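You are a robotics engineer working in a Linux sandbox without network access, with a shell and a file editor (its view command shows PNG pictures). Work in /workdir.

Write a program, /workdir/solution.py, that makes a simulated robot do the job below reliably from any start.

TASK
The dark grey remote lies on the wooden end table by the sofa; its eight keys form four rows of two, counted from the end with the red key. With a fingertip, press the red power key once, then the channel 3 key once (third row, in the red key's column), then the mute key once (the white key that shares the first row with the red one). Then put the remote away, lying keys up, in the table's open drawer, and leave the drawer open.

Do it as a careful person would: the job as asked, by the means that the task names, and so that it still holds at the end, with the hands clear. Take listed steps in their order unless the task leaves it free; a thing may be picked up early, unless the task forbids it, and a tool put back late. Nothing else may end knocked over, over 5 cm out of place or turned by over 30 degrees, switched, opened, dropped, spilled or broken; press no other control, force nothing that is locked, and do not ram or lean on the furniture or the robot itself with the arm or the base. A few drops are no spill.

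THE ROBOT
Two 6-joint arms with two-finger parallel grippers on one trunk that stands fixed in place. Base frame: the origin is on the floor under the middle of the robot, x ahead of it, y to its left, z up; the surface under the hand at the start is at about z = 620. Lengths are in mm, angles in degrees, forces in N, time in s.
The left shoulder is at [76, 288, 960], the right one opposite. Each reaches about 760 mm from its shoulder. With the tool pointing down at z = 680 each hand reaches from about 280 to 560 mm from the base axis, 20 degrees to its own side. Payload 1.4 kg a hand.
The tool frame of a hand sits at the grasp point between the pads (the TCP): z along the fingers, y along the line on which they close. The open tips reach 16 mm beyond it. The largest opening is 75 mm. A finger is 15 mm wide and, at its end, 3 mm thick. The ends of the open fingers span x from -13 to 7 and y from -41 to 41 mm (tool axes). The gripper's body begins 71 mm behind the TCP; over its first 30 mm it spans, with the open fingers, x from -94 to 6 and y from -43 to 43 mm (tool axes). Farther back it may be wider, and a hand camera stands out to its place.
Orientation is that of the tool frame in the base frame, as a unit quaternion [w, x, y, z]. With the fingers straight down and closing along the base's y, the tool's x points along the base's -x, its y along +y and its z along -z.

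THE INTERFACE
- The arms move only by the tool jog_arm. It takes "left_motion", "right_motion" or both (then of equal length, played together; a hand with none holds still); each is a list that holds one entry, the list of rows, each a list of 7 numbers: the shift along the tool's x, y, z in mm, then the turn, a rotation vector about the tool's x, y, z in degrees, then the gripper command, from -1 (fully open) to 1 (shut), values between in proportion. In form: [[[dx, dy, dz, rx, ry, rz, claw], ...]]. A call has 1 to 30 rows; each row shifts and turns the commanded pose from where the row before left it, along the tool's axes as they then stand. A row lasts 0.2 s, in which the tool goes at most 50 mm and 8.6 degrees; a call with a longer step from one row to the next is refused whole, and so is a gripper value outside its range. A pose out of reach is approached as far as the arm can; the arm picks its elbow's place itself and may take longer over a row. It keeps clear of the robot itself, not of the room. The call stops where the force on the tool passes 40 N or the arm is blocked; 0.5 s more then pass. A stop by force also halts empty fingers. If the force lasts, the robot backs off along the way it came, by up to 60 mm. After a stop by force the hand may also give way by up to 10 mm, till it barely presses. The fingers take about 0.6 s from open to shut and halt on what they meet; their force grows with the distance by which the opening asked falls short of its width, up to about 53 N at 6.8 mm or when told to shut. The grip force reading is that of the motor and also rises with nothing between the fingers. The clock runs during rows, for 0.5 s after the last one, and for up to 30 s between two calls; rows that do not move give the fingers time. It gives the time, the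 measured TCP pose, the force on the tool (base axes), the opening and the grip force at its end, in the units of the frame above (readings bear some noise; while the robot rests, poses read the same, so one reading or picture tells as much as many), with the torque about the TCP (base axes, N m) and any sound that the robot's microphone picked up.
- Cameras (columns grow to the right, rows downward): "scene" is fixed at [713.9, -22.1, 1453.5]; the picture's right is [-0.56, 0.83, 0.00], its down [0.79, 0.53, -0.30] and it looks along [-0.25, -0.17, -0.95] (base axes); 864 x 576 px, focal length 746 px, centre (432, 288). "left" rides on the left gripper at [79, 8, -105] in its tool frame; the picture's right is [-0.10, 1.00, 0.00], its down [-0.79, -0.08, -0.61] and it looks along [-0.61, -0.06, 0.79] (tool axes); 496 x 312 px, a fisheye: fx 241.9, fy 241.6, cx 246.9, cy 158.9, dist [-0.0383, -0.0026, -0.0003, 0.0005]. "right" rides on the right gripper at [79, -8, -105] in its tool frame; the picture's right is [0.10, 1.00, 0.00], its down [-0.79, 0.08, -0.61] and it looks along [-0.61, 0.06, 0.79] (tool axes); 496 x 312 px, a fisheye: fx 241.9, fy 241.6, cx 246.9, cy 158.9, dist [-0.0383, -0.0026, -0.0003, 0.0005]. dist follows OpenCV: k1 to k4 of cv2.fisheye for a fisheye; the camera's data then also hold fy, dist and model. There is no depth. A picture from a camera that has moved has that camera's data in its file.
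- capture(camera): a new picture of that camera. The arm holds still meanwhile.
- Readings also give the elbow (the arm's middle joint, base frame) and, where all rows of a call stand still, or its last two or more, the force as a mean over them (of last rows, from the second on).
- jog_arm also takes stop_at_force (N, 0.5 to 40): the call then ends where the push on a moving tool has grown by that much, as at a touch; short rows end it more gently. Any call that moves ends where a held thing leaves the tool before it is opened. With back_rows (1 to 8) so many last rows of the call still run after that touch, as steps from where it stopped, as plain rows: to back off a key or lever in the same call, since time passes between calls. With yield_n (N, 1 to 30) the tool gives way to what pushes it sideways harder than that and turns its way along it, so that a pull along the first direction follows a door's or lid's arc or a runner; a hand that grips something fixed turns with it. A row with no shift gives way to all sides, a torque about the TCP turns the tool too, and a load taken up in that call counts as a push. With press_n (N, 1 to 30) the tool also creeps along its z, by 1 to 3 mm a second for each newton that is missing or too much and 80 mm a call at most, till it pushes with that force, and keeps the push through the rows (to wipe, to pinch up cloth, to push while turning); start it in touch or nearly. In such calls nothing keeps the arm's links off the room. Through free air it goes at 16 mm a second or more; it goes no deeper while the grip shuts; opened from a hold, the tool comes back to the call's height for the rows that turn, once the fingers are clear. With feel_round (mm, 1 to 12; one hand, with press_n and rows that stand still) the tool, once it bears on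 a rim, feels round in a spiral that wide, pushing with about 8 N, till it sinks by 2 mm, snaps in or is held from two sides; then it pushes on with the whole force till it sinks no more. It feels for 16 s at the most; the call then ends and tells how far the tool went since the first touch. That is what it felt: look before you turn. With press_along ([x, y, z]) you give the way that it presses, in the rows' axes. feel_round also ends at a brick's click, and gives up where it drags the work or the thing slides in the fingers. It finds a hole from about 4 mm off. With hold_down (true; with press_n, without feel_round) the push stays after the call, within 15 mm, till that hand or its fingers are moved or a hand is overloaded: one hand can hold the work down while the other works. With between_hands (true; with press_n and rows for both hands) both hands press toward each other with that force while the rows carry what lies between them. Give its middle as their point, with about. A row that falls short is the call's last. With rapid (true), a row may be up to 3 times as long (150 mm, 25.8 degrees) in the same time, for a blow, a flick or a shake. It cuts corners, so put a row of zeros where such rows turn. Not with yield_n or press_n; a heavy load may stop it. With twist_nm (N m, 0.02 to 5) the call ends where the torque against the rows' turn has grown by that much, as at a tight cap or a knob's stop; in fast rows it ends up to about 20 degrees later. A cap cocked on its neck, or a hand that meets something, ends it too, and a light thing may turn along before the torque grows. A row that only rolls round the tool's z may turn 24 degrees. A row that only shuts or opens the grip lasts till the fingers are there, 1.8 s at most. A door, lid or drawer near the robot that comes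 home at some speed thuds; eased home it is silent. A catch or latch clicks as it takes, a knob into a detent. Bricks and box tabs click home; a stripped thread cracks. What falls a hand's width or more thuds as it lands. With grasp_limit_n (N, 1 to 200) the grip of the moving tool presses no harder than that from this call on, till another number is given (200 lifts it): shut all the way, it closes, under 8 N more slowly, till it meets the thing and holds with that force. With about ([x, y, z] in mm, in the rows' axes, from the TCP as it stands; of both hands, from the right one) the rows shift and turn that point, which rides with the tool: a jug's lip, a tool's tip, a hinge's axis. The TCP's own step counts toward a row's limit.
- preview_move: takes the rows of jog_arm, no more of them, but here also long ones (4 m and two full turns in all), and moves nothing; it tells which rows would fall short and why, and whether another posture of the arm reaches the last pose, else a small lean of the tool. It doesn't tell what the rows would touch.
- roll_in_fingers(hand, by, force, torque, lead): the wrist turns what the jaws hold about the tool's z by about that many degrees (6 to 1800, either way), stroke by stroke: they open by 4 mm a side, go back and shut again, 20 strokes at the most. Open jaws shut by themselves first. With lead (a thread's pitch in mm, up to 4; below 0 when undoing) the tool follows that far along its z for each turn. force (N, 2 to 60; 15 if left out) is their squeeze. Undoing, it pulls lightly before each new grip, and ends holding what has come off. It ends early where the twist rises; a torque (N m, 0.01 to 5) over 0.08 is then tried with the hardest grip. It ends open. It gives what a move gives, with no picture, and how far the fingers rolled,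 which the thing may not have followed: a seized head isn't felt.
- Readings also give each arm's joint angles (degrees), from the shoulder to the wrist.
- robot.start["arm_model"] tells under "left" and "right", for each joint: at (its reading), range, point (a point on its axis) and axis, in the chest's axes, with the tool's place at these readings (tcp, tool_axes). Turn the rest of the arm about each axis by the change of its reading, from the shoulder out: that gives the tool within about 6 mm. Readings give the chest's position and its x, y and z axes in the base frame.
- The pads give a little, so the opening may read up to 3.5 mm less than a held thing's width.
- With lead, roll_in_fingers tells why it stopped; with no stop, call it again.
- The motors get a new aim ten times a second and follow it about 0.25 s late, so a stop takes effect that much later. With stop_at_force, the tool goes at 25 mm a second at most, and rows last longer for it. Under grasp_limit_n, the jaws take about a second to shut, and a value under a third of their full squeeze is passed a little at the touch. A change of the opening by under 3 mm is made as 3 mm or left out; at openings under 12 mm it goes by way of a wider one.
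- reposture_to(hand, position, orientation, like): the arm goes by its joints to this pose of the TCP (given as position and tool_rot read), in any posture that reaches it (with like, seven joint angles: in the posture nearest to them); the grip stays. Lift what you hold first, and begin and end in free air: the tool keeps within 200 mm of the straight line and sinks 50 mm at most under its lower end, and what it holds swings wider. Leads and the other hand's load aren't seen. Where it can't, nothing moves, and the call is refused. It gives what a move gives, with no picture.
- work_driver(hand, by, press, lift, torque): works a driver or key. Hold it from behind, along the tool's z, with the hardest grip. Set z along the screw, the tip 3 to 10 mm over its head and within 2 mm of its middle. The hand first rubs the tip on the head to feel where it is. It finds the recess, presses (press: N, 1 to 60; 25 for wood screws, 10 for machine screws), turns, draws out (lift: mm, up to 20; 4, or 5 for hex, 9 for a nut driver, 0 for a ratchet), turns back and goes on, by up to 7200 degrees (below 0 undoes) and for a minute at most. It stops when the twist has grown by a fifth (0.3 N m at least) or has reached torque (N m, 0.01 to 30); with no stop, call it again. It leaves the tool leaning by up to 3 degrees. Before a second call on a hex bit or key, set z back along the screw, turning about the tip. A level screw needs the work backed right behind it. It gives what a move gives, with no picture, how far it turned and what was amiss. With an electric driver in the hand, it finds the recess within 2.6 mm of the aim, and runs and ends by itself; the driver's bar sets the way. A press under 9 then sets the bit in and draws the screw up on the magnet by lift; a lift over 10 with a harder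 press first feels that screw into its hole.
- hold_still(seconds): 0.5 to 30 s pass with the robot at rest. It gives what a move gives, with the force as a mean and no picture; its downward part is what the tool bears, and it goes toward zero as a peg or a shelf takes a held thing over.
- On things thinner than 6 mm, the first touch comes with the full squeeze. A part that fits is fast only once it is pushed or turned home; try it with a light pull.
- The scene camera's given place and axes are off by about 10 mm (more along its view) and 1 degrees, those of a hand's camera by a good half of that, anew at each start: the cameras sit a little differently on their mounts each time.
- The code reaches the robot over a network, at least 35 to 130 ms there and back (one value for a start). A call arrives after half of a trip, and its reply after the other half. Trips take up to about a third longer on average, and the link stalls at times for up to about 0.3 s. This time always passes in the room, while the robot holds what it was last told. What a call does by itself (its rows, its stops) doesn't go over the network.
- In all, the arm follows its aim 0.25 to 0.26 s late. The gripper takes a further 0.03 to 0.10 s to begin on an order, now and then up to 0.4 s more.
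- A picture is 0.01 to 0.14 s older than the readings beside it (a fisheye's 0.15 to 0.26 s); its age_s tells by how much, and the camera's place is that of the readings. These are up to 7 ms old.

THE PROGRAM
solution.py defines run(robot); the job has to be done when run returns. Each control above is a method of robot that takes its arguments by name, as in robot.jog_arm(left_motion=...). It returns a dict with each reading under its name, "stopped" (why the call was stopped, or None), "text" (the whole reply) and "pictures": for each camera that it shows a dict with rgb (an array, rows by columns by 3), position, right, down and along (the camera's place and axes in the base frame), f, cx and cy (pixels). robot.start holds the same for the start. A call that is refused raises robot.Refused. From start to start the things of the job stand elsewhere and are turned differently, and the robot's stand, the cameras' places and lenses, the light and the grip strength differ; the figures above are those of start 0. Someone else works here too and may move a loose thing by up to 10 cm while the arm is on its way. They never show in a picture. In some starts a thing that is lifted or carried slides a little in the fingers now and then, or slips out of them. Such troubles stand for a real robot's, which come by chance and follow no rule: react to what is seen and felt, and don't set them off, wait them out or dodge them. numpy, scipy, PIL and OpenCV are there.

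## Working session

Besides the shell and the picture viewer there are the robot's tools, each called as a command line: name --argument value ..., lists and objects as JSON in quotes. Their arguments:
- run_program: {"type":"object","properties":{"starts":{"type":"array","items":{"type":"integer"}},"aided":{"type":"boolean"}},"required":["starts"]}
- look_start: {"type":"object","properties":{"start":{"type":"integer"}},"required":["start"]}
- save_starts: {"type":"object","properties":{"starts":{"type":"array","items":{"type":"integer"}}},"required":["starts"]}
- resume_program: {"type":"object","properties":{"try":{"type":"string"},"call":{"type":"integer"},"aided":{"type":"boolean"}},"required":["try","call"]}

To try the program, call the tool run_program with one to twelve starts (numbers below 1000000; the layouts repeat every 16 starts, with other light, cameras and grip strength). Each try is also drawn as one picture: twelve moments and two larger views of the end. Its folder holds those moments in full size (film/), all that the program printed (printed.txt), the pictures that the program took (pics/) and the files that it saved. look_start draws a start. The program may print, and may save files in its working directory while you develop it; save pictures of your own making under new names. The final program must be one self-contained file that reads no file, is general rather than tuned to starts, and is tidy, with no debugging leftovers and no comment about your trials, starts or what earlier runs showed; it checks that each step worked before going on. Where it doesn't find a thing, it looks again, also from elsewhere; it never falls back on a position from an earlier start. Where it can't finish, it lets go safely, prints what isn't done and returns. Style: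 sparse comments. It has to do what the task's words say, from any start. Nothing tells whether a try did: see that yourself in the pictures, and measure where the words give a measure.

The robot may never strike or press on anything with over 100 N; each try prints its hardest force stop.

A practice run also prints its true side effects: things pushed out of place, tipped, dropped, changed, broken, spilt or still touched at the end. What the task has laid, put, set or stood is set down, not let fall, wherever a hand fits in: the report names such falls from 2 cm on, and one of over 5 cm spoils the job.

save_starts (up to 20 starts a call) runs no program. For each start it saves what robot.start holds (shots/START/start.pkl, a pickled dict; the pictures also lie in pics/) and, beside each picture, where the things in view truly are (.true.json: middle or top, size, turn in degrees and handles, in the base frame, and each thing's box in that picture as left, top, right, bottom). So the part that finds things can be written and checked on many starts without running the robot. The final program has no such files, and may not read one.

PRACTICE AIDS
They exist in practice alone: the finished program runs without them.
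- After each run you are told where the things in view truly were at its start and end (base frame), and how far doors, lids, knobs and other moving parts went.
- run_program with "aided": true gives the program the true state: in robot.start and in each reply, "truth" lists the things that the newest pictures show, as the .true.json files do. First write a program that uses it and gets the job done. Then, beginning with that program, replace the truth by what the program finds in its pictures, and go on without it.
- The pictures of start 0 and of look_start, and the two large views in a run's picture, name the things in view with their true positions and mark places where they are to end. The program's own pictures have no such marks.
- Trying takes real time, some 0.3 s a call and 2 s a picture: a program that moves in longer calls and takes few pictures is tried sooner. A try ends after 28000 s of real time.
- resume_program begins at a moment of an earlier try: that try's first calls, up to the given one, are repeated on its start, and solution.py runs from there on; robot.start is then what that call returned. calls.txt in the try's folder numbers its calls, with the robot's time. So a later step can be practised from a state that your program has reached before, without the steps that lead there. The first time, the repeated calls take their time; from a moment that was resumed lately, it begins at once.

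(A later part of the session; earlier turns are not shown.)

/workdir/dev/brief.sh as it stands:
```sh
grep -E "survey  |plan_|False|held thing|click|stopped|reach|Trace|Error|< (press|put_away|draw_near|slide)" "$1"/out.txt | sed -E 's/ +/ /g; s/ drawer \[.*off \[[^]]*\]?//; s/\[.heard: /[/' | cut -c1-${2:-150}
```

run_program --starts '[16,18,19,22,29]' --aided true

```text
start 16: the program ran to its end; ended at 153 s after 104 calls; force stops 0; side effects: none; picture: runs/010_start16/film.png
truly, at the start (base frame, mm): remote power key middle [612.0, -200.0, 641.0], slid to -0.0 (shut 0.0, open 2.0); remote channel three key middle [660.0, -153.0, 641.0], slid to -0.0 (shut 0.0, open 2.0); remote mute key middle [593.0, -182.0, 641.0], slid to -0.0 (shut 0.0, open 2.0); television remote middle [647.0, -148.0, 629.0], turned 134.0 degrees; inside of the end table drawer top [410.0, -134.0, 466.0], turned -135.0 degrees; paper tissue middle [544.0, -382.0, 736.0], turned -108.0 degrees; tissue box middle [544.0, -382.0, 655.0], turned -108.0 degrees; remote channel two key middle [618.0, -158.0, 641.0], slid to -0.0 (shut 0.0, open 2.0); remote channel one key middle [636.0, -177.0, 641.0], slid to -0.0 (shut 0.0, open 2.0); remote channel four key middle [642.0, -134.0, 641.0], slid to -0.0 (shut 0.0, open 2.0); end table drawer middle [368.0, -92.0, 501.0], slid to 310.0 (shut 0.0, open 315.0); remote next key middle [667.0, -111.0, 641.0], slid to -0.0 (shut 0.0, open 2.0); remote back key middle [685.0, -129.0, 641.0], slid to -0.0 (shut 0.0, open 2.0); jet brooch middle [682.0, -428.0, 628.0], turned 165.0 degrees; rooted pothos cutting middle [756.0, -452.0, 727.0], turned 135.0 degrees
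truly, at the end (base frame, mm): remote power key middle [343.0, -161.0, 487.0], slid to -0.0 (shut 0.0, open 2.0); remote channel three key middle [392.0, -114.0, 487.0], slid to -0.0 (shut 0.0, open 2.0); remote mute key middle [325.0, -142.0, 487.0], slid to -0.0 (shut 0.0, open 2.0); television remote middle [379.0, -109.0, 475.0], turned 134.0 degrees; inside of the end table drawer top [410.0, -134.0, 466.0], turned -135.0 degrees
truly, parts that move: remote power key slides from 0 (shut) to 2 (open) mm: -0 at the start, -0 to 2 on the way, -0 at the end; remote channel three key slides from 0 (shut) to 2 (open) mm: -0 at the start, -0 to 2 on the way, -0 at the end; remote mute key slides from 0 (shut) to 2 (open) mm: -0 at the start, -0 to 2 on the way, -0 at the end; remote channel two key slides from 0 (shut) to 2 (open) mm: -0 at the start, -0 to -0 on the way, -0 at the end; remote channel one key slides from 0 (shut) to 2 (open) mm: -0 at the start, -0 to -0 on the way, -0 at the end; remote channel four key slides from 0 (shut) to 2 (open) mm: -0 at the start, -0 to -0 on the way, -0 at the end; end table drawer slides from 0 (shut) to 315 (open) mm: 310 at the start, 310 to 310 on the way, 310 at the end; remote next key slides from 0 (shut) to 2 (open) mm: -0 at the start, -0 to -0 on the way, -0 at the end
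Done: press the power key
Done: press the channel 3 key
Done: press the mute key
Done: lay the remote keys up in the drawer

start 18: the program ran to its end; ended at 192 s after 120 calls; force stops 0; side effects: none; picture: runs/010_start18/film.png
truly, at the start (base frame, mm): remote power key middle [686.0, 158.0, 641.0], slid to -0.0 (shut 0.0, open 2.0); remote channel three key middle [620.0, 171.0, 641.0], slid to -0.0 (shut 0.0, open 2.0); remote mute key middle [681.0, 132.0, 641.0], slid to -0.0 (shut 0.0, open 2.0); television remote middle [623.0, 157.0, 629.0], turned -101.0 degrees; inside of the end table drawer top [435.0, 45.0, 466.0], turned -90.0 degrees; remote back key middle [586.0, 177.0, 641.0], slid to -0.0 (shut 0.0, open 2.0); remote next key middle [581.0, 152.0, 641.0], slid to -0.0 (shut 0.0, open 2.0); remote channel four key middle [615.0, 145.0, 641.0], slid to -0.0 (shut 0.0, open 2.0); remote channel one key middle [653.0, 164.0, 641.0], slid to -0.0 (shut 0.0, open 2.0); end table drawer middle [375.0, 45.0, 501.0], slid to 310.0 (shut 0.0, open 315.0); remote channel two key middle [648.0, 139.0, 641.0], slid to -0.0 (shut 0.0, open 2.0); paper tissue middle [705.0, -35.0, 736.0], turned -63.0 degrees; tissue box middle [705.0, -35.0, 655.0], turned -63.0 degrees
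truly, at the end (base frame, mm): remote power key middle [356.0, -29.0, 487.0], slid to -0.0 (shut 0.0, open 2.0); remote channel three key middle [373.0, 36.0, 487.0], slid to -0.0 (shut 0.0, open 2.0); remote mute key middle [331.0, -23.0, 487.0], slid to -0.0 (shut 0.0, open 2.0); television remote middle [359.0, 34.0, 475.0], turned 165.0 degrees; inside of the end table drawer top [435.0, 45.0, 466.0], turned -90.0 degrees
truly, parts that move: remote power key slides from 0 (shut) to 2 (open) mm: -0 at the start, -0 to 2 on the way, -0 at the end; remote channel three key slides from 0 (shut) to 2 (open) mm: -0 at the start, -0 to 2 on the way, -0 at the end; remote mute key slides from 0 (shut) to 2 (open) mm: -0 at the start, -0 to 2 on the way, -0 at the end; remote back key slides from 0 (shut) to 2 (open) mm: -0 at the start, -0 to -0 on the way, -0 at the end; remote next key slides from 0 (shut) to 2 (open) mm: -0 at the start, -0 to -0 on the way, -0 at the end; remote channel four key slides from 0 (shut) to 2 (open) mm: -0 at the start, -0 to -0 on the way, -0 at the end; remote channel one key slides from 0 (shut) to 2 (open) mm: -0 at the start, -0 to -0 on the way, -0 at the end; end table drawer slides from 0 (shut) to 315 (open) mm: 310 at the start, 310 to 310 on the way, 310 at the end
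Done: press the power key
Done: press the channel 3 key
Done: press the mute key
Done: lay the remote keys up in the drawer

start 19: the program ran to its end; ended at 149 s after 96 calls; force stops 0; side effects: none; picture: runs/010_start19/film.png
truly, at the start (base frame, mm): remote power key middle [569.0, -90.0, 641.0], slid to -0.0 (shut 0.0, open 2.0); remote channel three key middle [598.0, -152.0, 641.0], slid to -0.0 (shut 0.0, open 2.0); remote mute key middle [593.0, -79.0, 641.0], slid to -0.0 (shut 0.0, open 2.0); television remote middle [607.0, -141.0, 629.0], turned 25.0 degrees; inside of the end table drawer top [410.0, -134.0, 466.0], turned -135.0 degrees; paper tissue middle [544.0, -382.0, 736.0], turned -108.0 degrees; tissue box middle [544.0, -382.0, 655.0], turned -108.0 degrees; remote channel one key middle [584.0, -121.0, 641.0], slid to -0.0 (shut 0.0, open 2.0); remote back key middle [613.0, -182.0, 641.0], slid to -0.0 (shut 0.0, open 2.0); remote channel two key middle [607.0, -110.0, 641.0], slid to -0.0 (shut 0.0, open 2.0); remote channel four key middle [622.0, -141.0, 641.0], slid to -0.0 (shut 0.0, open 2.0); remote next key middle [636.0, -171.0, 641.0], slid to -0.0 (shut 0.0, open 2.0); end table drawer middle [368.0, -92.0, 501.0], slid to 310.0 (shut 0.0, open 315.0)
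truly, at the end (base frame, mm): remote power key middle [384.0, -9.0, 487.0], slid to -0.0 (shut 0.0, open 2.0); remote channel three key middle [355.0, -70.0, 487.0], slid to -0.0 (shut 0.0, open 2.0); remote mute key middle [407.0, -20.0, 487.0], slid to -0.0 (shut 0.0, open 2.0); television remote middle [369.0, -70.0, 475.0], turned -25.0 degrees; inside of the end table drawer top [410.0, -134.0, 466.0], turned -135.0 degrees
truly, parts that move: remote power key slides from 0 (shut) to 2 (open) mm: -0 at the start, -0 to 2 on the way, -0 at the end; remote channel three key slides from 0 (shut) to 2 (open) mm: -0 at the start, -0 to 2 on the way, -0 at the end; remote mute key slides from 0 (shut) to 2 (open) mm: -0 at the start, -0 to 2 on the way, -0 at the end; remote channel one key slides from 0 (shut) to 2 (open) mm: -0 at the start, -0 to -0 on the way, -0 at the end; remote back key slides from 0 (shut) to 2 (open) mm: -0 at the start, -0 to -0 on the way, -0 at the end; remote channel two key slides from 0 (shut) to 2 (open) mm: -0 at the start, -0 to -0 on the way, -0 at the end; remote channel four key slides from 0 (shut) to 2 (open) mm: -0 at the start, -0 to -0 on the way, -0 at the end; remote next key slides from 0 (shut) to 2 (open) mm: -0 at the start, -0 to -0 on the way, -0 at the end
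Done: press the power key
Done: press the channel 3 key
Done: press the mute key
Done: lay the remote keys up in the drawer

start 22: the program ran to its end; ended at 149 s after 94 calls; force stops 0; side effects: none; picture: runs/010_start22/film.png
truly, at the start (base frame, mm): remote power key middle [701.0, -193.0, 641.0], slid to -0.0 (shut 0.0, open 2.0); remote channel three key middle [640.0, -162.0, 641.0], slid to -0.0 (shut 0.0, open 2.0); remote mute key middle [689.0, -216.0, 641.0], slid to -0.0 (shut 0.0, open 2.0); television remote middle [639.0, -177.0, 629.0], turned -116.0 degrees; inside of the end table drawer top [410.0, -134.0, 466.0], turned -135.0 degrees; paper tissue middle [544.0, -382.0, 736.0], turned -108.0 degrees; tissue box middle [544.0, -382.0, 655.0], turned -108.0 degrees; remote next key middle [598.0, -171.0, 641.0], slid to -0.0 (shut 0.0, open 2.0); remote channel four key middle [628.0, -186.0, 641.0], slid to -0.0 (shut 0.0, open 2.0); remote back key middle [609.0, -147.0, 641.0], slid to -0.0 (shut 0.0, open 2.0); remote channel two key middle [659.0, -201.0, 641.0], slid to -0.0 (shut 0.0, open 2.0); jet brooch middle [682.0, -428.0, 628.0], turned 165.0 degrees; remote channel one key middle [670.0, -178.0, 641.0], slid to -0.0 (shut 0.0, open 2.0); rooted pothos cutting middle [756.0, -452.0, 727.0], turned 135.0 degrees; end table drawer middle [368.0, -92.0, 501.0], slid to 310.0 (shut 0.0, open 315.0); cutting jar middle [757.0, -453.0, 673.0], turned 135.0 degrees
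truly, at the end (base frame, mm): remote power key middle [403.0, -39.0, 487.0], slid to -0.0 (shut 0.0, open 2.0); remote channel three key middle [343.0, -71.0, 487.0], slid to -0.0 (shut 0.0, open 2.0); remote mute key middle [416.0, -62.0, 487.0], slid to -0.0 (shut 0.0, open 2.0); television remote middle [355.0, -80.0, 475.0], turned -62.0 degrees; inside of the end table drawer top [410.0, -134.0, 466.0], turned -135.0 degrees
truly, parts that move: remote power key slides from 0 (shut) to 2 (open) mm: -0 at the start, -0 to 2 on the way, -0 at the end; remote channel three key slides from 0 (shut) to 2 (open) mm: -0 at the start, -0 to 2 on the way, -0 at the end; remote mute key slides from 0 (shut) to 2 (open) mm: -0 at the start, -0 to 2 on the way, -0 at the end; remote next key slides from 0 (shut) to 2 (open) mm: -0 at the start, -0 to -0 on the way, -0 at the end; remote channel four key slides from 0 (shut) to 2 (open) mm: -0 at the start, -0 to -0 on the way, -0 at the end; remote back key slides from 0 (shut) to 2 (open) mm: -0 at the start, -0 to -0 on the way, -0 at the end; remote channel two key slides from 0 (shut) to 2 (open) mm: -0 at the start, -0 to -0 on the way, -0 at the end; remote channel one key slides from 0 (shut) to 2 (open) mm: -0 at the start, -0 to -0 on the way, -0 at the end
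Done: press the power key
Done: press the channel 3 key
Done: press the mute key
Done: lay the remote keys up in the drawer

start 29: the program ran to its end; ended at 147 s after 94 calls; force stops 0; side effects: none; picture: runs/010_start29/film.png
truly, at the start (base frame, mm): remote power key middle [688.0, -90.0, 641.0], slid to -0.0 (shut 0.0, open 2.0); remote channel three key middle [620.0, -91.0, 641.0], slid to -0.0 (shut 0.0, open 2.0); remote mute key middle [688.0, -116.0, 641.0], slid to -0.0 (shut 0.0, open 2.0); television remote middle [626.0, -104.0, 629.0], turned -89.0 degrees; inside of the end table drawer top [410.0, -134.0, 466.0], turned -135.0 degrees; paper tissue middle [544.0, -382.0, 736.0], turned -108.0 degrees; tissue box middle [544.0, -382.0, 655.0], turned -108.0 degrees; remote next key middle [586.0, -118.0, 641.0], slid to -0.0 (shut 0.0, open 2.0); remote back key middle [586.0, -92.0, 641.0], slid to -0.0 (shut 0.0, open 2.0); remote channel four key middle [620.0, -117.0, 641.0], slid to -0.0 (shut 0.0, open 2.0); remote channel two key middle [654.0, -117.0, 641.0], slid to -0.0 (shut 0.0, open 2.0); remote channel one key middle [654.0, -91.0, 641.0], slid to -0.0 (shut 0.0, open 2.0); rooted pothos cutting middle [756.0, -452.0, 727.0], turned 135.0 degrees; end table drawer middle [368.0, -92.0, 501.0], slid to 310.0 (shut 0.0, open 315.0)
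truly, at the end (base frame, mm): remote power key middle [401.0, -9.0, 487.0], slid to -0.0 (shut 0.0, open 2.0); remote channel three key middle [351.0, -56.0, 487.0], slid to -0.0 (shut 0.0, open 2.0); remote mute key middle [419.0, -29.0, 487.0], slid to -0.0 (shut 0.0, open 2.0); television remote middle [364.0, -61.0, 475.0], turned -47.0 degrees; inside of the end table drawer top [410.0, -134.0, 466.0], turned -135.0 degrees
truly, parts that move: remote power key slides from 0 (shut) to 2 (open) mm: -0 at the start, -0 to 2 on the way, -0 at the end; remote channel three key slides from 0 (shut) to 2 (open) mm: -0 at the start, -0 to 2 on the way, -0 at the end; remote mute key slides from 0 (shut) to 2 (open) mm: -0 at the start, -0 to 2 on the way, -0 at the end; remote next key slides from 0 (shut) to 2 (open) mm: -0 at the start, -0 to -0 on the way, -0 at the end; remote back key slides from 0 (shut) to 2 (open) mm: -0 at the start, -0 to -0 on the way, -0 at the end; remote channel four key slides from 0 (shut) to 2 (open) mm: -0 at the start, -0 to -0 on the way, -0 at the end; remote channel two key slides from 0 (shut) to 2 (open) mm: -0 at the start, -0 to -0 on the way, -0 at the end; remote channel one key slides from 0 (shut) to 2 (open) mm: -0 at the start, -0 to -0 on the way, -0 at the end
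Done: press the power key
Done: press the channel 3 key
Done: press the mute key
Done: lay the remote keys up in the drawer
```

```bash
cd /workdir/runs; for d in 010*; do echo "== $d"; sh ../dev/brief.sh $d 135 | grep -vE "inf *$|< press True"; done
```

```text
== 010_start16
 10.3 < survey [ 637.1 -159.9 620. ] h-225 s0.0 true [647.0, -148.0, 629.0] 134.0 t0
 10.3 plan_slide right 7.9 w75 at [ 2.1 68.8] pitch -14 lean -8 to [ 495.6 -187.9 620. ] h-225 s0.0
 10.3 > reach_down right 75
 33.1 < reach_down True 
 42.3 < slide_nearer True 
 50.3 < survey [ 497.7 -191.5 620. ] h-225 s0.0 true [506.0, -178.0, 629.0] 134.0 t0
 73.9 jog right 9 [465.5, -225.0, 657.3] [-1.3, 0.5, 6.3] 0.0 [click']
 81.7 jog right 10 [516.5, -170.8, 657.0] [-1.3, -0.5, 9.4] 0.0 [click']
 93.0 jog right 10 [448.7, -201.9, 657.2] [-0.4, -0.4, 8.6] 0.0 [click']
 105.0 < survey [ 497.7 -191.5 620. ] h-225 s0.0 true [506.0, -178.0, 629.0] 134.0 t0
 105.0 plan_grip right 0.9 at 1 pitch -7 lean -0
 105.0 > reach_down right 75
 124.2 < reach_down True 
 127.3 plan_carry 0.8 h30 n9 spot [-30. 0. 466.] h0 s0.0 abs [ 369.1 -107.7 466. ] drawer [347.7 -86.6 0. ] h-224 s0.0
 145.2 < put_away True 
== 010_start18
 9.8 < survey [625.2 137.4 620. ] h-101 s0.0 true [623.0, 157.0, 629.0] -101.0 t0
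 9.8 plan_slide left 12.0 w75 at [ 0. -39.4] pitch -28 lean 0 to [534.4 195.4 620. ] h-191 s0.0
 9.8 > reach_down left 75
 32.2 < reach_down True 
 44.5 < slide_nearer True 
 57.1 < survey [535.1 191. 620. ] h-191 s0.0 true [534.0, 210.0, 629.0] 169.0 t0
 73.2 jog left 10 [534.3, 147.2, 655.2] [0.8, -0.1, 7.5] 0.0 [click']
 82.8 jog left 10 [547.4, 216.9, 655.5] [2.0, -0.2, 9.2] 0.0 [click']
 92.7 jog left 10 [507.4, 153.3, 655.0] [-5.1, 1.2, 9.5] 0.0 [click']
 102.2 < survey [535.1 190.9 620. ] h-191 s0.0 true [535.0, 210.0, 629.0] 169.0 t0
 102.2 plan_grip left 0.9 at 1 pitch -0 lean 0
 102.2 > reach_down left 75
 121.6 < reach_down True 
 124.9 plan_carry 0.9 h30 n15 spot [ 0. 0. 466.] h-15 s0.0 abs [355.5 37.9 466. ] drawer [355.5 37.9 0. ] h-180 s0.0
 128.0 jog left 15 [486.7, 106.7, 674.1] [-0.3, 0.7, 0.1] 0.0 stopped in row 8 (left hand): the held thing left the tool; the commanded
 128.0 < carry False 
 132.1 < put_away False 
 143.4 < survey [501.4 132.3 620. ] h-193 s0.0 true [501.0, 152.0, 629.0] 167.0 t0
 143.4 plan_grip left 0.8 at 1 pitch -0 lean 0
 143.4 plan_grip right 12.5 at 48 pitch -35 lean -4
 143.4 > reach_down left 75
 161.2 < reach_down True 
 164.4 plan_carry 0.8 h30 n12 spot [ 0. -0. 466.] h-15 s0.0 abs [355.5 39. 466. ] drawer [355.5 39. 0. ] h-180 s0.0
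 183.2 < put_away True 
== 010_start19
 9.3 < survey [ 608.6 -129.9 620. ] h26 s0.0 true [607.0, -141.0, 629.0] 25.0 t0
 9.3 plan_slide left 53.4 w75 at [-1.7 75.6] pitch -41 lean 8 to [ 581.9 -120.8 620. ] h11 s0.0
 9.3 plan_slide right 19.0 w0 at [41.2 4. ] pitch -0 lean -30 to [ 545.8 -160.7 620. ] h26 s0.0
 9.3 > reach_down right 0
 37.7 < reach_down True 
 39.9 < slide_nearer True 
 52.6 < survey [ 537.6 -157.6 620. ] h27 s0.0 true [536.0, -168.0, 629.0] 26.0 t0
 67.9 jog right 11 [493.2, -107.5, 655.6] [-1.9, -1.8, 9.0] 0.0 [click']
 78.8 jog right 10 [520.8, -174.1, 655.6] [-1.4, -0.5, 9.0] 0.0 [click']
 89.8 jog right 10 [515.1, -95.2, 655.6] [-0.6, 0.1, 9.5] 0.0 [click']
 99.3 < survey [ 537.7 -157.6 620. ] h27 s0.0 true [536.0, -168.0, 629.0] 26.0 t0
 99.3 plan_grip left 19.1 at 48 pitch -35 lean 4
 99.3 plan_grip right 2.5 at 1 pitch -0 lean 0
 99.3 > reach_down right 75
 118.3 < reach_down True 
 121.4 plan_carry 2.3 h95 n12 spot [ 0. 0. 466.] h-165 s0.0 abs [350.4 -70.3 466. ] drawer [350.4 -70.3 0. ] h-224 s0.0
 140.6 < put_away True 
== 010_start22
 10.3 < survey [ 646.3 -183.2 620. ] h-117 s0.0 true [639.0, -177.0, 629.0] -116.0 t0
 10.3 plan_slide right 6.6 w75 at [ 1. -39.4] pitch -28 lean 4 to [ 458.3 -245.4 620. ] h-57 s0.0
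 10.3 > reach_down right 75
 32.0 < reach_down True 
 42.7 < slide_nearer True 
 50.5 < survey [ 457.5 -243.7 620. ] h-57 s0.0 true [451.0, -239.0, 629.0] -57.0 t0
 68.8 jog right 10 [496.1, -189.7, 653.7] [-3.3, -2.2, 9.7] 0.0 [click']
 78.6 jog right 10 [439.4, -228.0, 653.2] [-1.7, -0.6, 8.8] 0.0 [click']
 90.4 jog right 10 [509.9, -213.0, 653.5] [0.7, 1.0, 9.4] 0.0 [click']
 101.9 < survey [ 458.1 -243.2 620. ] h-59 s0.0 true [452.0, -238.0, 629.0] -58.0 t0
 101.9 plan_grip right 1.6 at -1 pitch -7 lean 0
 101.9 > reach_down right 75
 116.8 < reach_down True 
 120.3 plan_carry 0.8 h30 n11 spot [ 0. -0. 466.] h-195 s0.0 abs [353.8 -81.9 466. ] drawer [353.8 -81.9 0. ] h-226 s0.0
 140.1 < put_away True 
== 010_start29
 10.0 < survey [ 643. -115.7 620. ] h-90 s0.0 true [626.0, -104.0, 629.0] -89.0 t0
 10.0 plan_slide right 6.0 w75 at [ 1. -39.4] pitch -28 lean 4 to [ 463.3 -256. 620. ] h-45 s0.0
 10.0 > reach_down right 75
 35.6 < reach_down True 
 46.5 < slide_nearer True 
 55.3 < survey [ 468.7 -252.3 620. ] h-46 s0.0 true [454.0, -243.0, 629.0] -45.0 t0
 72.5 jog right 11 [487.2, -188.4, 655.8] [-2.8, -1.6, 9.2] 0.0 [click']
 80.0 jog right 9 [439.3, -241.9, 655.8] [-1.0, 1.1, 8.9] 0.0 [click']
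 89.7 jog right 11 [505.6, -207.7, 655.7] [-2.3, -1.7, 9.7] 0.0 [click']
 100.5 < survey [ 468.9 -252.2 620. ] h-46 s0.0 true [454.0, -243.0, 629.0] -45.0 t0
 100.5 plan_grip right 1.9 at -1 pitch -7 lean 0
 100.5 > reach_down right 75
 115.9 < reach_down True 
 119.8 plan_carry 0.8 h30 n12 spot [ 15. 0. 466.] h-180 s0.0 abs [350.9 -62.4 466. ] drawer [361.3 -73.2 0. ] h-226 s0.0
 138.3 < put_away True 
```

View /workdir/runs/010_start19/film.png

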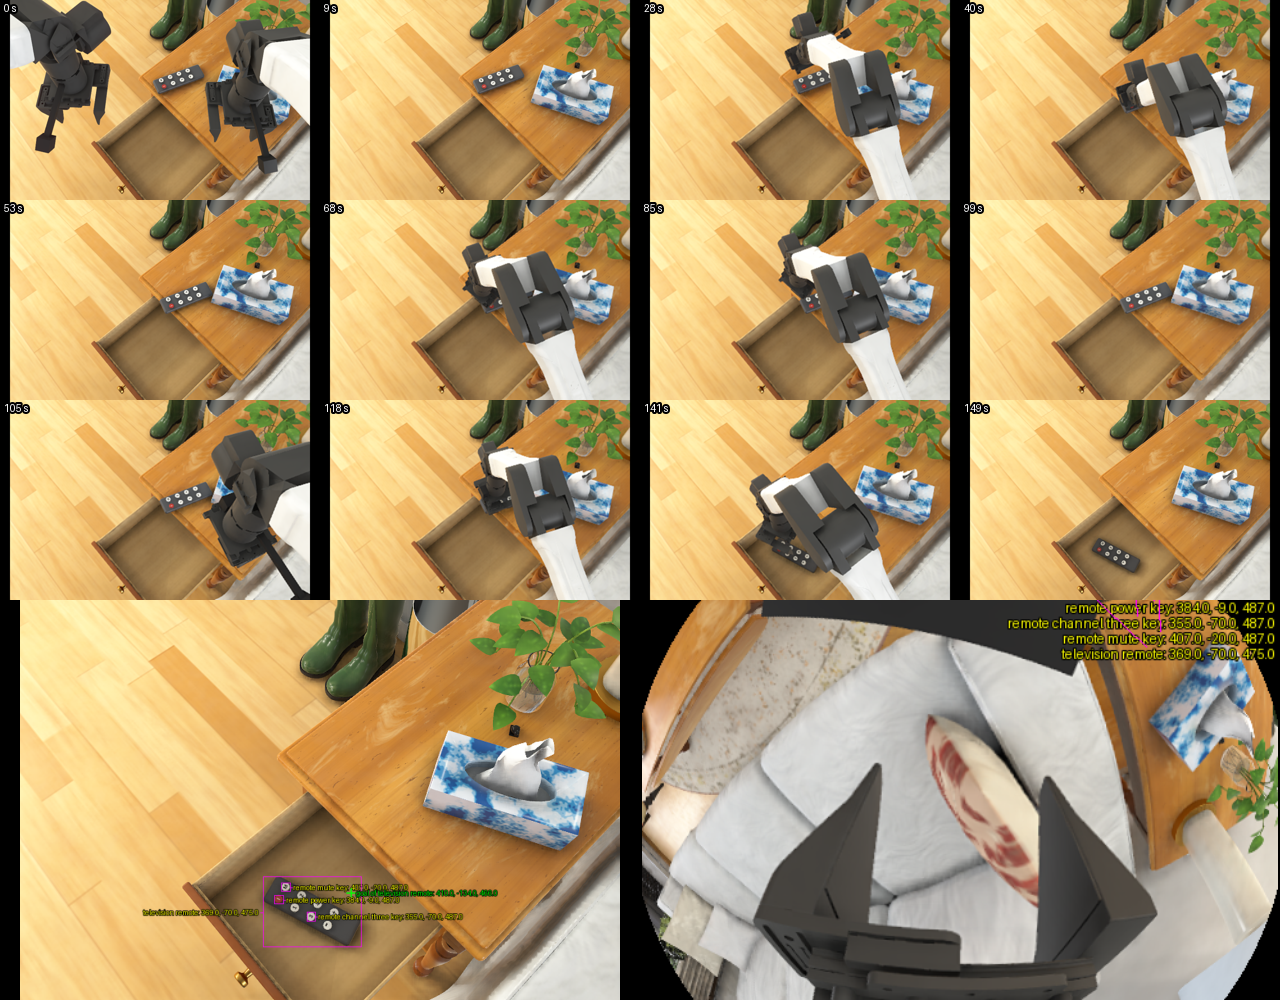

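```bash
cd /workdir/dev && cat dev.sh mk.sh && wc -l p1.py p2.py p3.py p4.py dbg.py && cat p1.py p2.py
```

```text
cd /workdir/dev; cat p1.py p2.py p3.py p4.py > sol.py; cat sol.py dbg.py > ../solution.py; python3 -c "import ast;ast.parse(open('../solution.py').read())"
cd /workdir/dev; cat p1.py p2.py $(ls p3.py p4.py 2>/dev/null) > sol.py
  121 p1.py
  240 p2.py
  354 p3.py
  360 p4.py
   67 dbg.py
 1142 total
"""Press power, channel 3 and mute on the remote, then lay it in the end table's open drawer."""
import itertools

import cv2
import numpy as np
from scipy.optimize import least_squares
from scipy.spatial.transform import Rotation

# Lengths in mm, angles in degrees, poses as 4x4 matrices.
TABLE_Z = 620.0
UP = np.array([0.0, 0.0, 1.0])

# Remote frame: origin under its middle, y toward the red key, z up.
REMOTE_HALF = np.array([28.0, 90.0])
REMOTE_HEIGHT = 18.0
KEY_TOP = 22.0
KEYS = np.array([[x, y, KEY_TOP] for y in (62, 28, -6, -40) for x in (-13, 13)])
POWER, MUTE, CHANNEL_3 = 0, 1, 4


def unit(v):
    return v / np.linalg.norm(v, axis=-1, keepdims=True)


def frame(position=(0, 0, 0), rotation=None):
    pose = np.eye(4)
    pose[:3, 3] = position
    if rotation is not None:
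        pose[:3, :3] = rotation
    return pose


def shift(x=0.0, y=0.0, z=0.0):
    return frame((x, y, z))


def turn(x=0.0, y=0.0, z=0.0):
    return frame(rotation=cv2.Rodrigues(np.radians([x, y, z]))[0])


def from_vector(v):
    return shift(*v[:3]) @ turn(*v[3:])


def to_vector(pose):
    return np.r_[pose[:3, 3], Rotation.from_matrix(pose[:3, :3]).as_rotvec(degrees=True)]


def inv(pose):
    return np.linalg.inv(pose)


def apply(pose, points):
    return np.asarray(points) @ pose[:3, :3].T + pose[:3, 3]


def heading(v):
    return np.degrees(np.arctan2(v[1], v[0]))


def slope(pose):
    return np.degrees(np.arccos(np.clip(pose[2, 2], -1, 1)))


def flat(pose):
    return frame(pose[:3, 3]) @ turn(z=heading(pose[:3, 1]) - 90)


def gap(a, b):
    v = to_vector(inv(a) @ b)
    return np.linalg.norm(v[:3]), np.linalg.norm(v[3:])


def grid(*axes):
    return np.stack(np.meshgrid(*axes, indexing="ij"), -1).reshape(-1, len(axes))


def lookup(image, uv):
    flat_uv = np.asarray(uv, np.float32).reshape(-1, 2)
    padded = np.pad(flat_uv, ((0, -len(flat_uv) % 2048), (0, 0))).reshape(-1, 2048, 2)
    values = cv2.remap(image, padded, None, cv2.INTER_LINEAR)
    return values.reshape(-1, *image.shape[2:])[:len(flat_uv)].reshape(uv.shape[:-1] + image.shape[2:])


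class View:
    """A picture with its lens, its camera's pose and a mask of the usable pixels."""

    def __init__(self, picture, pose=None):
        self.rgb = np.asarray(picture["rgb"], np.float32)
        self.focal = np.array([picture["f"], picture.get("fy", picture["f"])])
        self.centre = np.array([picture["cx"], picture["cy"]])
        self.dist = picture["dist"] if picture.get("model") == "fisheye" else None
        axes = np.array([picture["right"], picture["down"], picture["along"]]).T
        self.pose = frame(picture["position"], axes) if pose is None else pose
        self.usable = np.ones(self.rgb.shape[:2], np.float32)

    def pixels(self, local):
        xy, z = local[..., :2], local[..., 2:]
        if self.dist is None:
            return xy / np.maximum(z, 1e-3) * self.focal + self.centre
        r = np.maximum(np.linalg.norm(xy, axis=-1, keepdims=True), 1e-9)
        angle = np.arctan2(r, z)
        bent = angle * np.polyval(np.r_[self.dist[::-1], 1], angle ** 2)
        return xy / r * bent * self.focal + self.centre

    def project(self, points):
        return self.pixels(apply(inv(self.pose), points))

    def sample(self, points):
        uv = self.project(points)
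        return lookup(self.rgb, uv), lookup(self.usable, uv) > 0.99

    def plan_view(self, plane, half, step=1.0):
        """The picture as it falls on a plane, indexed [x, y] over -half..half."""
        axis = np.arange(-half, half + step / 2, step)
        points = apply(plane, grid(axis, axis, [0.0])).reshape(len(axis), len(axis), 3)
        return self.sample(points)

    def aim_point(self, z):
        position, along = self.pose[:3, 3], self.pose[:3, 2]
        return position + along * (z - position[2]) / along[2]


# ---------------------------------------------------------------- hand camera

# Outline of the +y finger of a shut hand in tool axes: (from, to, samples).
FINGER_END = ([7.0, 0.5, 15.5], [7.4, 1.6, 15.5], 3)
FINGER_NOSE = ([8.3, 2.3, 12.0], [7.5, 6.85, -11.0], 8)
FINGER_BACK = ([7.5, 6.85, -11.0], [8.8, 23.1, -54.0], 12)
FINGER_PAD = ([-7.7, -0.5, 11.0], [-35.4, 0.9, -20.0], 10)


def finger_edges(width):
    points, tangents = [], []
    edges = [FINGER_END, FINGER_NOSE, FINGER_BACK] + [FINGER_PAD] * (width > 15)
    for side, (a, b, n) in itertools.product((-1, 1), edges):
        a, b = ((np.array(p) + [0, width / 2, 0]) * [1, side, 1] for p in (a, b))
        points.append(a + np.linspace(0.08, 0.92, n)[:, None] * (b - a))
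        tangents.append(np.tile(unit(b - a), (n, 1)))
    return np.vstack(points), np.vstack(tangents)


def edge_normals(view, points, tangents):
    uv = view.pixels(points)
    along = unit(view.pixels(points + 0.1 * tangents) - uv)
    return uv, along[:, ::-1] * [-1, 1]


def fit_mount(shots, nominal):
    """The camera's pose in the tool frame, from (view, opening) pairs; also the share of edges found."""
    shots = [(v, cv2.GaussianBlur(v.rgb, (0, 0), 0.7), *finger_edges(w)) for v, w in shots]
    offsets = grid(*[np.arange(-18, 18.1, 1.2)] * 3)
    score = 0
    for view, image, points, tangents in shots:
        local = apply(inv(nominal), points)
        _, normal = edge_normals(view, local, tangents @ nominal[:3, :3])
        uv, logs = view.pixels(local - offsets[:, None]), np.log(image + 12)
        step = lookup(logs, uv + 2 * normal) - lookup(logs, uv - 2 * normal)
        score += np.minimum(np.linalg.norm(step, axis=-1), 0.5).mean(1)
    x = np.r_[offsets[np.argmax(score)], 0, 0, 0]
    for reach in (5, 3, 3):
        mount, found = nominal @ from_vector(x), []
        across = np.arange(-reach, reach + 0.1, 0.25)[:, None]
        for view, image, points, tangents in shots:
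            uv, normal = edge_normals(view, apply(inv(mount), points), tangents @ mount[:3, :3])
            line, half = uv[:, None] + across * normal[:, None], 0.75 * normal[:, None]
            step = np.linalg.norm(lookup(image, line + half) - lookup(image, line - half), axis=-1)
            best = step.argmax(1)
            clear = (best > 0) & (best < len(across) - 1) & (step.max(1) > 8)
            found.append((view, points[clear], (uv + across[best] * normal)[clear], normal[clear]))

        def misfit(x):
            back = inv(nominal @ from_vector(x))
            parts = [((v.pixels(apply(back, p)) - uv) * n).sum(1) for v, p, uv, n in found]
            return np.concatenate(parts + [x[:3] / 12, x[3:]])

        x = least_squares(misfit, x, loss="cauchy", f_scale=0.7).x
    share = np.sum(abs(misfit(x)[:-6]) < 1) / sum(len(s[2]) for s in shots)
    return nominal @ from_vector(x), share


def mask_hand(view, mount, width):
    hidden = np.zeros(view.usable.shape, np.uint8)
    finger = np.array([[7, 0, 16], [8, 2.5, 15], [7.5, 7, -11], [9, 24, -54], [9, 24, -72],
                       [-80, 0, -72], [-8, -0.5, 12]]) + [0, width / 2, 0]
    body = np.array([[9, -90, -68], [9, 90, -68], [-60, 90, -110], [-60, -90, -110]])
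    for corners in (finger, finger * [1, -1, 1], body):
        rim = np.concatenate([np.linspace(a, b, 8) for a, b in zip(corners, np.roll(corners, -1, 0))])
        cv2.fillPoly(hidden, [np.round(view.pixels(apply(inv(mount), rim))).astype(np.int32)], 1)
    view.usable = 1.0 - cv2.dilate(hidden, np.ones((3, 3), np.uint8)).astype(np.float32)


# ---------------------------------------------------------------- finding the remote

def redness(rgb):
    return np.log((rgb[..., 0] + 8) / (rgb[..., 1] + 8))


def warmth(rgb):
    return np.log((rgb[..., 0] + 8) / (rgb[..., 2] + 8))


def key_spots(view, plane, half):
    """Centres (in the plane) of white or red discs of a key's size."""
    rgb, usable = view.plan_view(plane, half)
    r, g, b = np.moveaxis(rgb, -1, 0)
    level = b + 2 * np.maximum(cv2.GaussianBlur(r - 2 * g + b, (0, 0), 1), 0)
    disc = cv2.getStructuringElement(cv2.MORPH_ELLIPSE, (13, 13))
    inner = cv2.filter2D(level, -1, disc / disc.sum())
    soft = cv2.blur(level, (3, 3))
    ring = [np.roll(soft, (round(12 * np.cos(a)), round(12 * np.sin(a))), (0, 1))
            for a in np.radians(range(0, 360, 30))]
    outer = np.sort(ring, axis=0)[-3]
    contrast = (inner - outer) / (inner + outer + 16)
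    whole = cv2.erode(usable.astype(np.uint8), cv2.getStructuringElement(cv2.MORPH_ELLIPSE, (19, 19)),
                      borderValue=0) > 0
    contrast *= whole
    peaks = np.argwhere((contrast == cv2.dilate(contrast, np.ones((15, 15)))) & (contrast > 0.05))
    spots = []
    for i, j in sorted(peaks, key=lambda p: -contrast[tuple(p)])[:80]:
        patch = cv2.resize(cv2.getRectSubPix(level, (27, 27), (float(j), float(i))), None, fx=3, fy=3)
        middle = (np.percentile(patch[22:59, 22:59], 70) + outer[i, j]) / 2
        bright = (patch > middle).astype(np.uint8) & cv2.circle(np.zeros((81, 81), np.uint8), (40, 40), 35, 1, -1)
        _, labels, _, centres = cv2.connectedComponentsWithStats(bright)
        parts = [k for k, c in enumerate(centres) if k and np.hypot(*(c - 40)) < 21]
        if parts:
            m = cv2.moments(cv2.convexHull(cv2.findNonZero(np.isin(labels, parts).astype(np.uint8))))
            if 100 < m["m00"] / 9 < 400:
                spots.append([i + (m["m01"] / m["m00"] - 40) / 3, j + (m["m10"] / m["m00"] - 40) / 3])
    return np.array(spots).reshape(-1, 2) - half


def match_keys(spots):
    """Ways to lay the key grid on the spots, as (key indices, spot indices), fullest first."""
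    z, keys = spots @ [1, 1j], KEYS[:, :2] @ [1, 1j]
    neighbours = [(a, b) for a, b in itertools.permutations(range(8), 2) if abs(keys[a] - keys[b]) < 35]
    ways = set()
    for (i, j), (a, b) in itertools.product(itertools.combinations(range(len(z)), 2), neighbours):
        factor = (z[j] - z[i]) / (keys[b] - keys[a])
        if not 0.75 < abs(factor) < 1.3:
            continue
        laid = z[i] + factor * (keys - keys[a])
        for _ in range(3):
            distance = abs(laid[:, None] - z)
            hit = np.flatnonzero(distance.min(1) < 6)
            if len(hit) < 3:
                break
            nearest = distance.argmin(1)[hit]
            laid = np.polyval(np.polyfit(keys[hit], z[nearest], 1), keys)
        else:
            ways.add((tuple(hit), tuple(nearest)))
    return sorted(ways, key=lambda w: (-len(w[0]), w))


def fit_remote(view, keys, seen, normal, doubt):
    """The remote's pose from keys seen at the given points; its normal is known within doubt degrees."""
    uv = view.project(seen)
    level = frame(seen.mean(0), Rotation.align_vectors([normal], [UP])[0].as_matrix())
    factor, offset = np.polyfit(KEYS[keys, :2] @ [1, 1j], apply(inv(level), seen)[:, :2] @ [1, 1j], 1)
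    guess = level @ shift(offset.real, offset.imag, -KEY_TOP) @ turn(z=np.angle(factor, deg=True))

    def misfit(x):
        pose = guess @ from_vector(x)
        return np.r_[(view.project(apply(pose, KEYS[keys])) - uv).ravel() / 0.4,
                     np.degrees(pose[:3, 2] - normal) / doubt]

    fit = least_squares(misfit, np.zeros(6), loss="soft_l1")
    pose = guess @ from_vector(fit.x)
    size = np.linalg.norm(pose[:3, 3] - view.pose[:3, 3]) / view.focal[0]
    return pose, 0.4 * size * np.sqrt(np.mean(fit.fun[:-3] ** 2))


def likeness(view, pose, keys):
    """How well colours bear the pose out: red key, white keys, dark body, other ground around it."""
    around = np.radians(range(0, 360, 45))
    ring = 5.5 * np.c_[np.cos(around), np.sin(around), 0 * around]
    caps, cap_seen = view.sample(apply(pose, KEYS[:, None] + ring))
    caps = np.median(caps, axis=1)
    white = np.median(caps[keys], axis=0)
    red = redness(caps) - redness(white)
    if any(red[k] < 0.12 if k == POWER else red[k] > 0.25 for k in keys):
        return -np.inf
    body = grid([-19, 0, 19], [80, 45, 11, -23, -58, -70, -82], [REMOTE_HEIGHT])
    ground = np.vstack([grid([-15, 0, 15], [-108, 108], [9]), grid([-44, 44], [-70, -25, 25, 70], [9])])
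    dark = []
    for points in (body, ground):
        rgb, seen = view.sample(apply(pose, points))
        dark.append(((warmth(rgb) - warmth(white) < 0.3) & (rgb[:, 0] < 0.8 * white[0]))[seen])
    if len(dark[0]) < 4 or dark[0].mean() < 0.6:
        return -np.inf
    absent = np.sum(cap_seen.all(1)) - len(keys)
    return len(keys) + 2 * (POWER in keys) - 0.5 * max(absent, 0) - 0.5 * np.sum(~dark[0]) - 0.15 * np.sum(dark[1])


def find_remote(view, near, half, doubt=4.0, expected=None):
    """The pose of the remote lying about in the plane of near, and the keys seen; or None."""
    plane = near @ shift(z=KEY_TOP)
    spots = key_spots(view, plane, half)
    seen = apply(plane, np.c_[spots, np.zeros(len(spots))])
    found = []
    for keys, matched in match_keys(spots)[:30]:
        keys = list(keys)
        pose, error = fit_remote(view, keys, seen[list(matched)], near[:3, 2], doubt)
        familiar = expected is not None and np.all(np.less(gap(pose, expected), (16, 12)))
        if error < 1.2 and (familiar or len(keys) >= 7 or len(keys) >= 4 and POWER in keys):
            found.append((likeness(view, pose, keys) + 3 * familiar, pose, keys))
    score, pose, keys = max(found, key=lambda f: f[0], default=(-np.inf, None, None))
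    return (pose, keys) if score >= 3 else None


# ---------------------------------------------------------------- finding the drawer

# Drawer frame: origin on the room's floor under the middle of the opening, x pointing out of the table.
DRAWER_HALF = np.array([124.0, 160.0])
DRAWER_FLOOR, DRAWER_RIM = 466.0, 574.0
TABLE_HALF_WIDTH = 243.0
# Edges as (z, from, to, weight, sign of the step in redness along x; 0 for any step).
DRAWER_EDGES = [
    (DRAWER_RIM, (132, -160), (132, 160), 1.5, 1),
    (DRAWER_RIM, (147, -160), (147, 160), 1.5, -1),
    (TABLE_Z - 5, (-121, -150), (-121, 150), 1.5, -1),
    (DRAWER_RIM - 4, (-100, 163), (120, 163), 1.0, 0),
    (DRAWER_RIM - 4, (-100, -163), (120, -163), 1.0, 0),
    (TABLE_Z - 5, (-350, TABLE_HALF_WIDTH), (-130, TABLE_HALF_WIDTH), 0.5, 0),
    (TABLE_Z - 5, (-350, -TABLE_HALF_WIDTH), (-130, -TABLE_HALF_WIDTH), 0.5, 0),
]


def drawer_score(view, logs, places, yaw, reach):
    """Edge support (0 to 1) for each edge of the drawer standing at the given places."""
    spin, support = turn(z=yaw), []
    for z, a, b, _, sign in DRAWER_EDGES:
        line = apply(spin, np.linspace([*a, z], [*b, z], 10)) + places[:, None]
        across = spin[:3, 0 if sign else 1] * reach
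        ahead, behind = (lookup(logs, view.project(line + s * across)) for s in (1, -1))
        step = ahead - behind
        value = sign * (step[..., 0] - step[..., 1]) / 0.15 if sign else np.linalg.norm(step, axis=-1) / 0.35
        wooden = np.maximum(ahead[..., 0] - ahead[..., 2], behind[..., 0] - behind[..., 2]) > 0.2
        support.append((np.clip(value, -0.3, 1) * wooden * (np.minimum(ahead, behind)[..., 0] > 1)).mean(1))
    return np.array(support).T


def find_drawer(view, remote):
    """The drawer's frame and its edge support; the remote's place narrows the search."""
    weights = np.array([e[3] for e in DRAWER_EDGES]) / sum(e[3] for e in DRAWER_EDGES)

    def best(logs, options, reach):
        found = []
        for yaw, places in options:
            support = drawer_score(view, logs, places, yaw, reach) @ weights
            found.append((support.max(), yaw, places[support.argmax()]))
        return sorted(found, key=lambda f: -f[0])

    coarse, fine = (np.log(cv2.GaussianBlur(view.rgb, (0, 0), s) + 12) for s in (2.5, 0.8))
    offsets = grid(np.arange(100, 520, 8.0), np.arange(-280, 281, 10.0), [0.0])
    options = [(yaw, apply(turn(z=yaw), offsets) + remote[:3, 3] * [1, 1, 0]) for yaw in range(0, 360, 4)]
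    nudge = grid(*[np.arange(-10, 10.1, 2.0)] * 2, [0.0])
    refined = [best(fine, [(yaw + d, place + nudge) for d in np.arange(-3, 3.1, 0.5)], 3.5)[0]
               for _, yaw, place in best(coarse, options, 7.0)[:8]]
    support, yaw, place = max(refined, key=lambda f: f[0])
    return frame(place) @ turn(z=yaw), support
```

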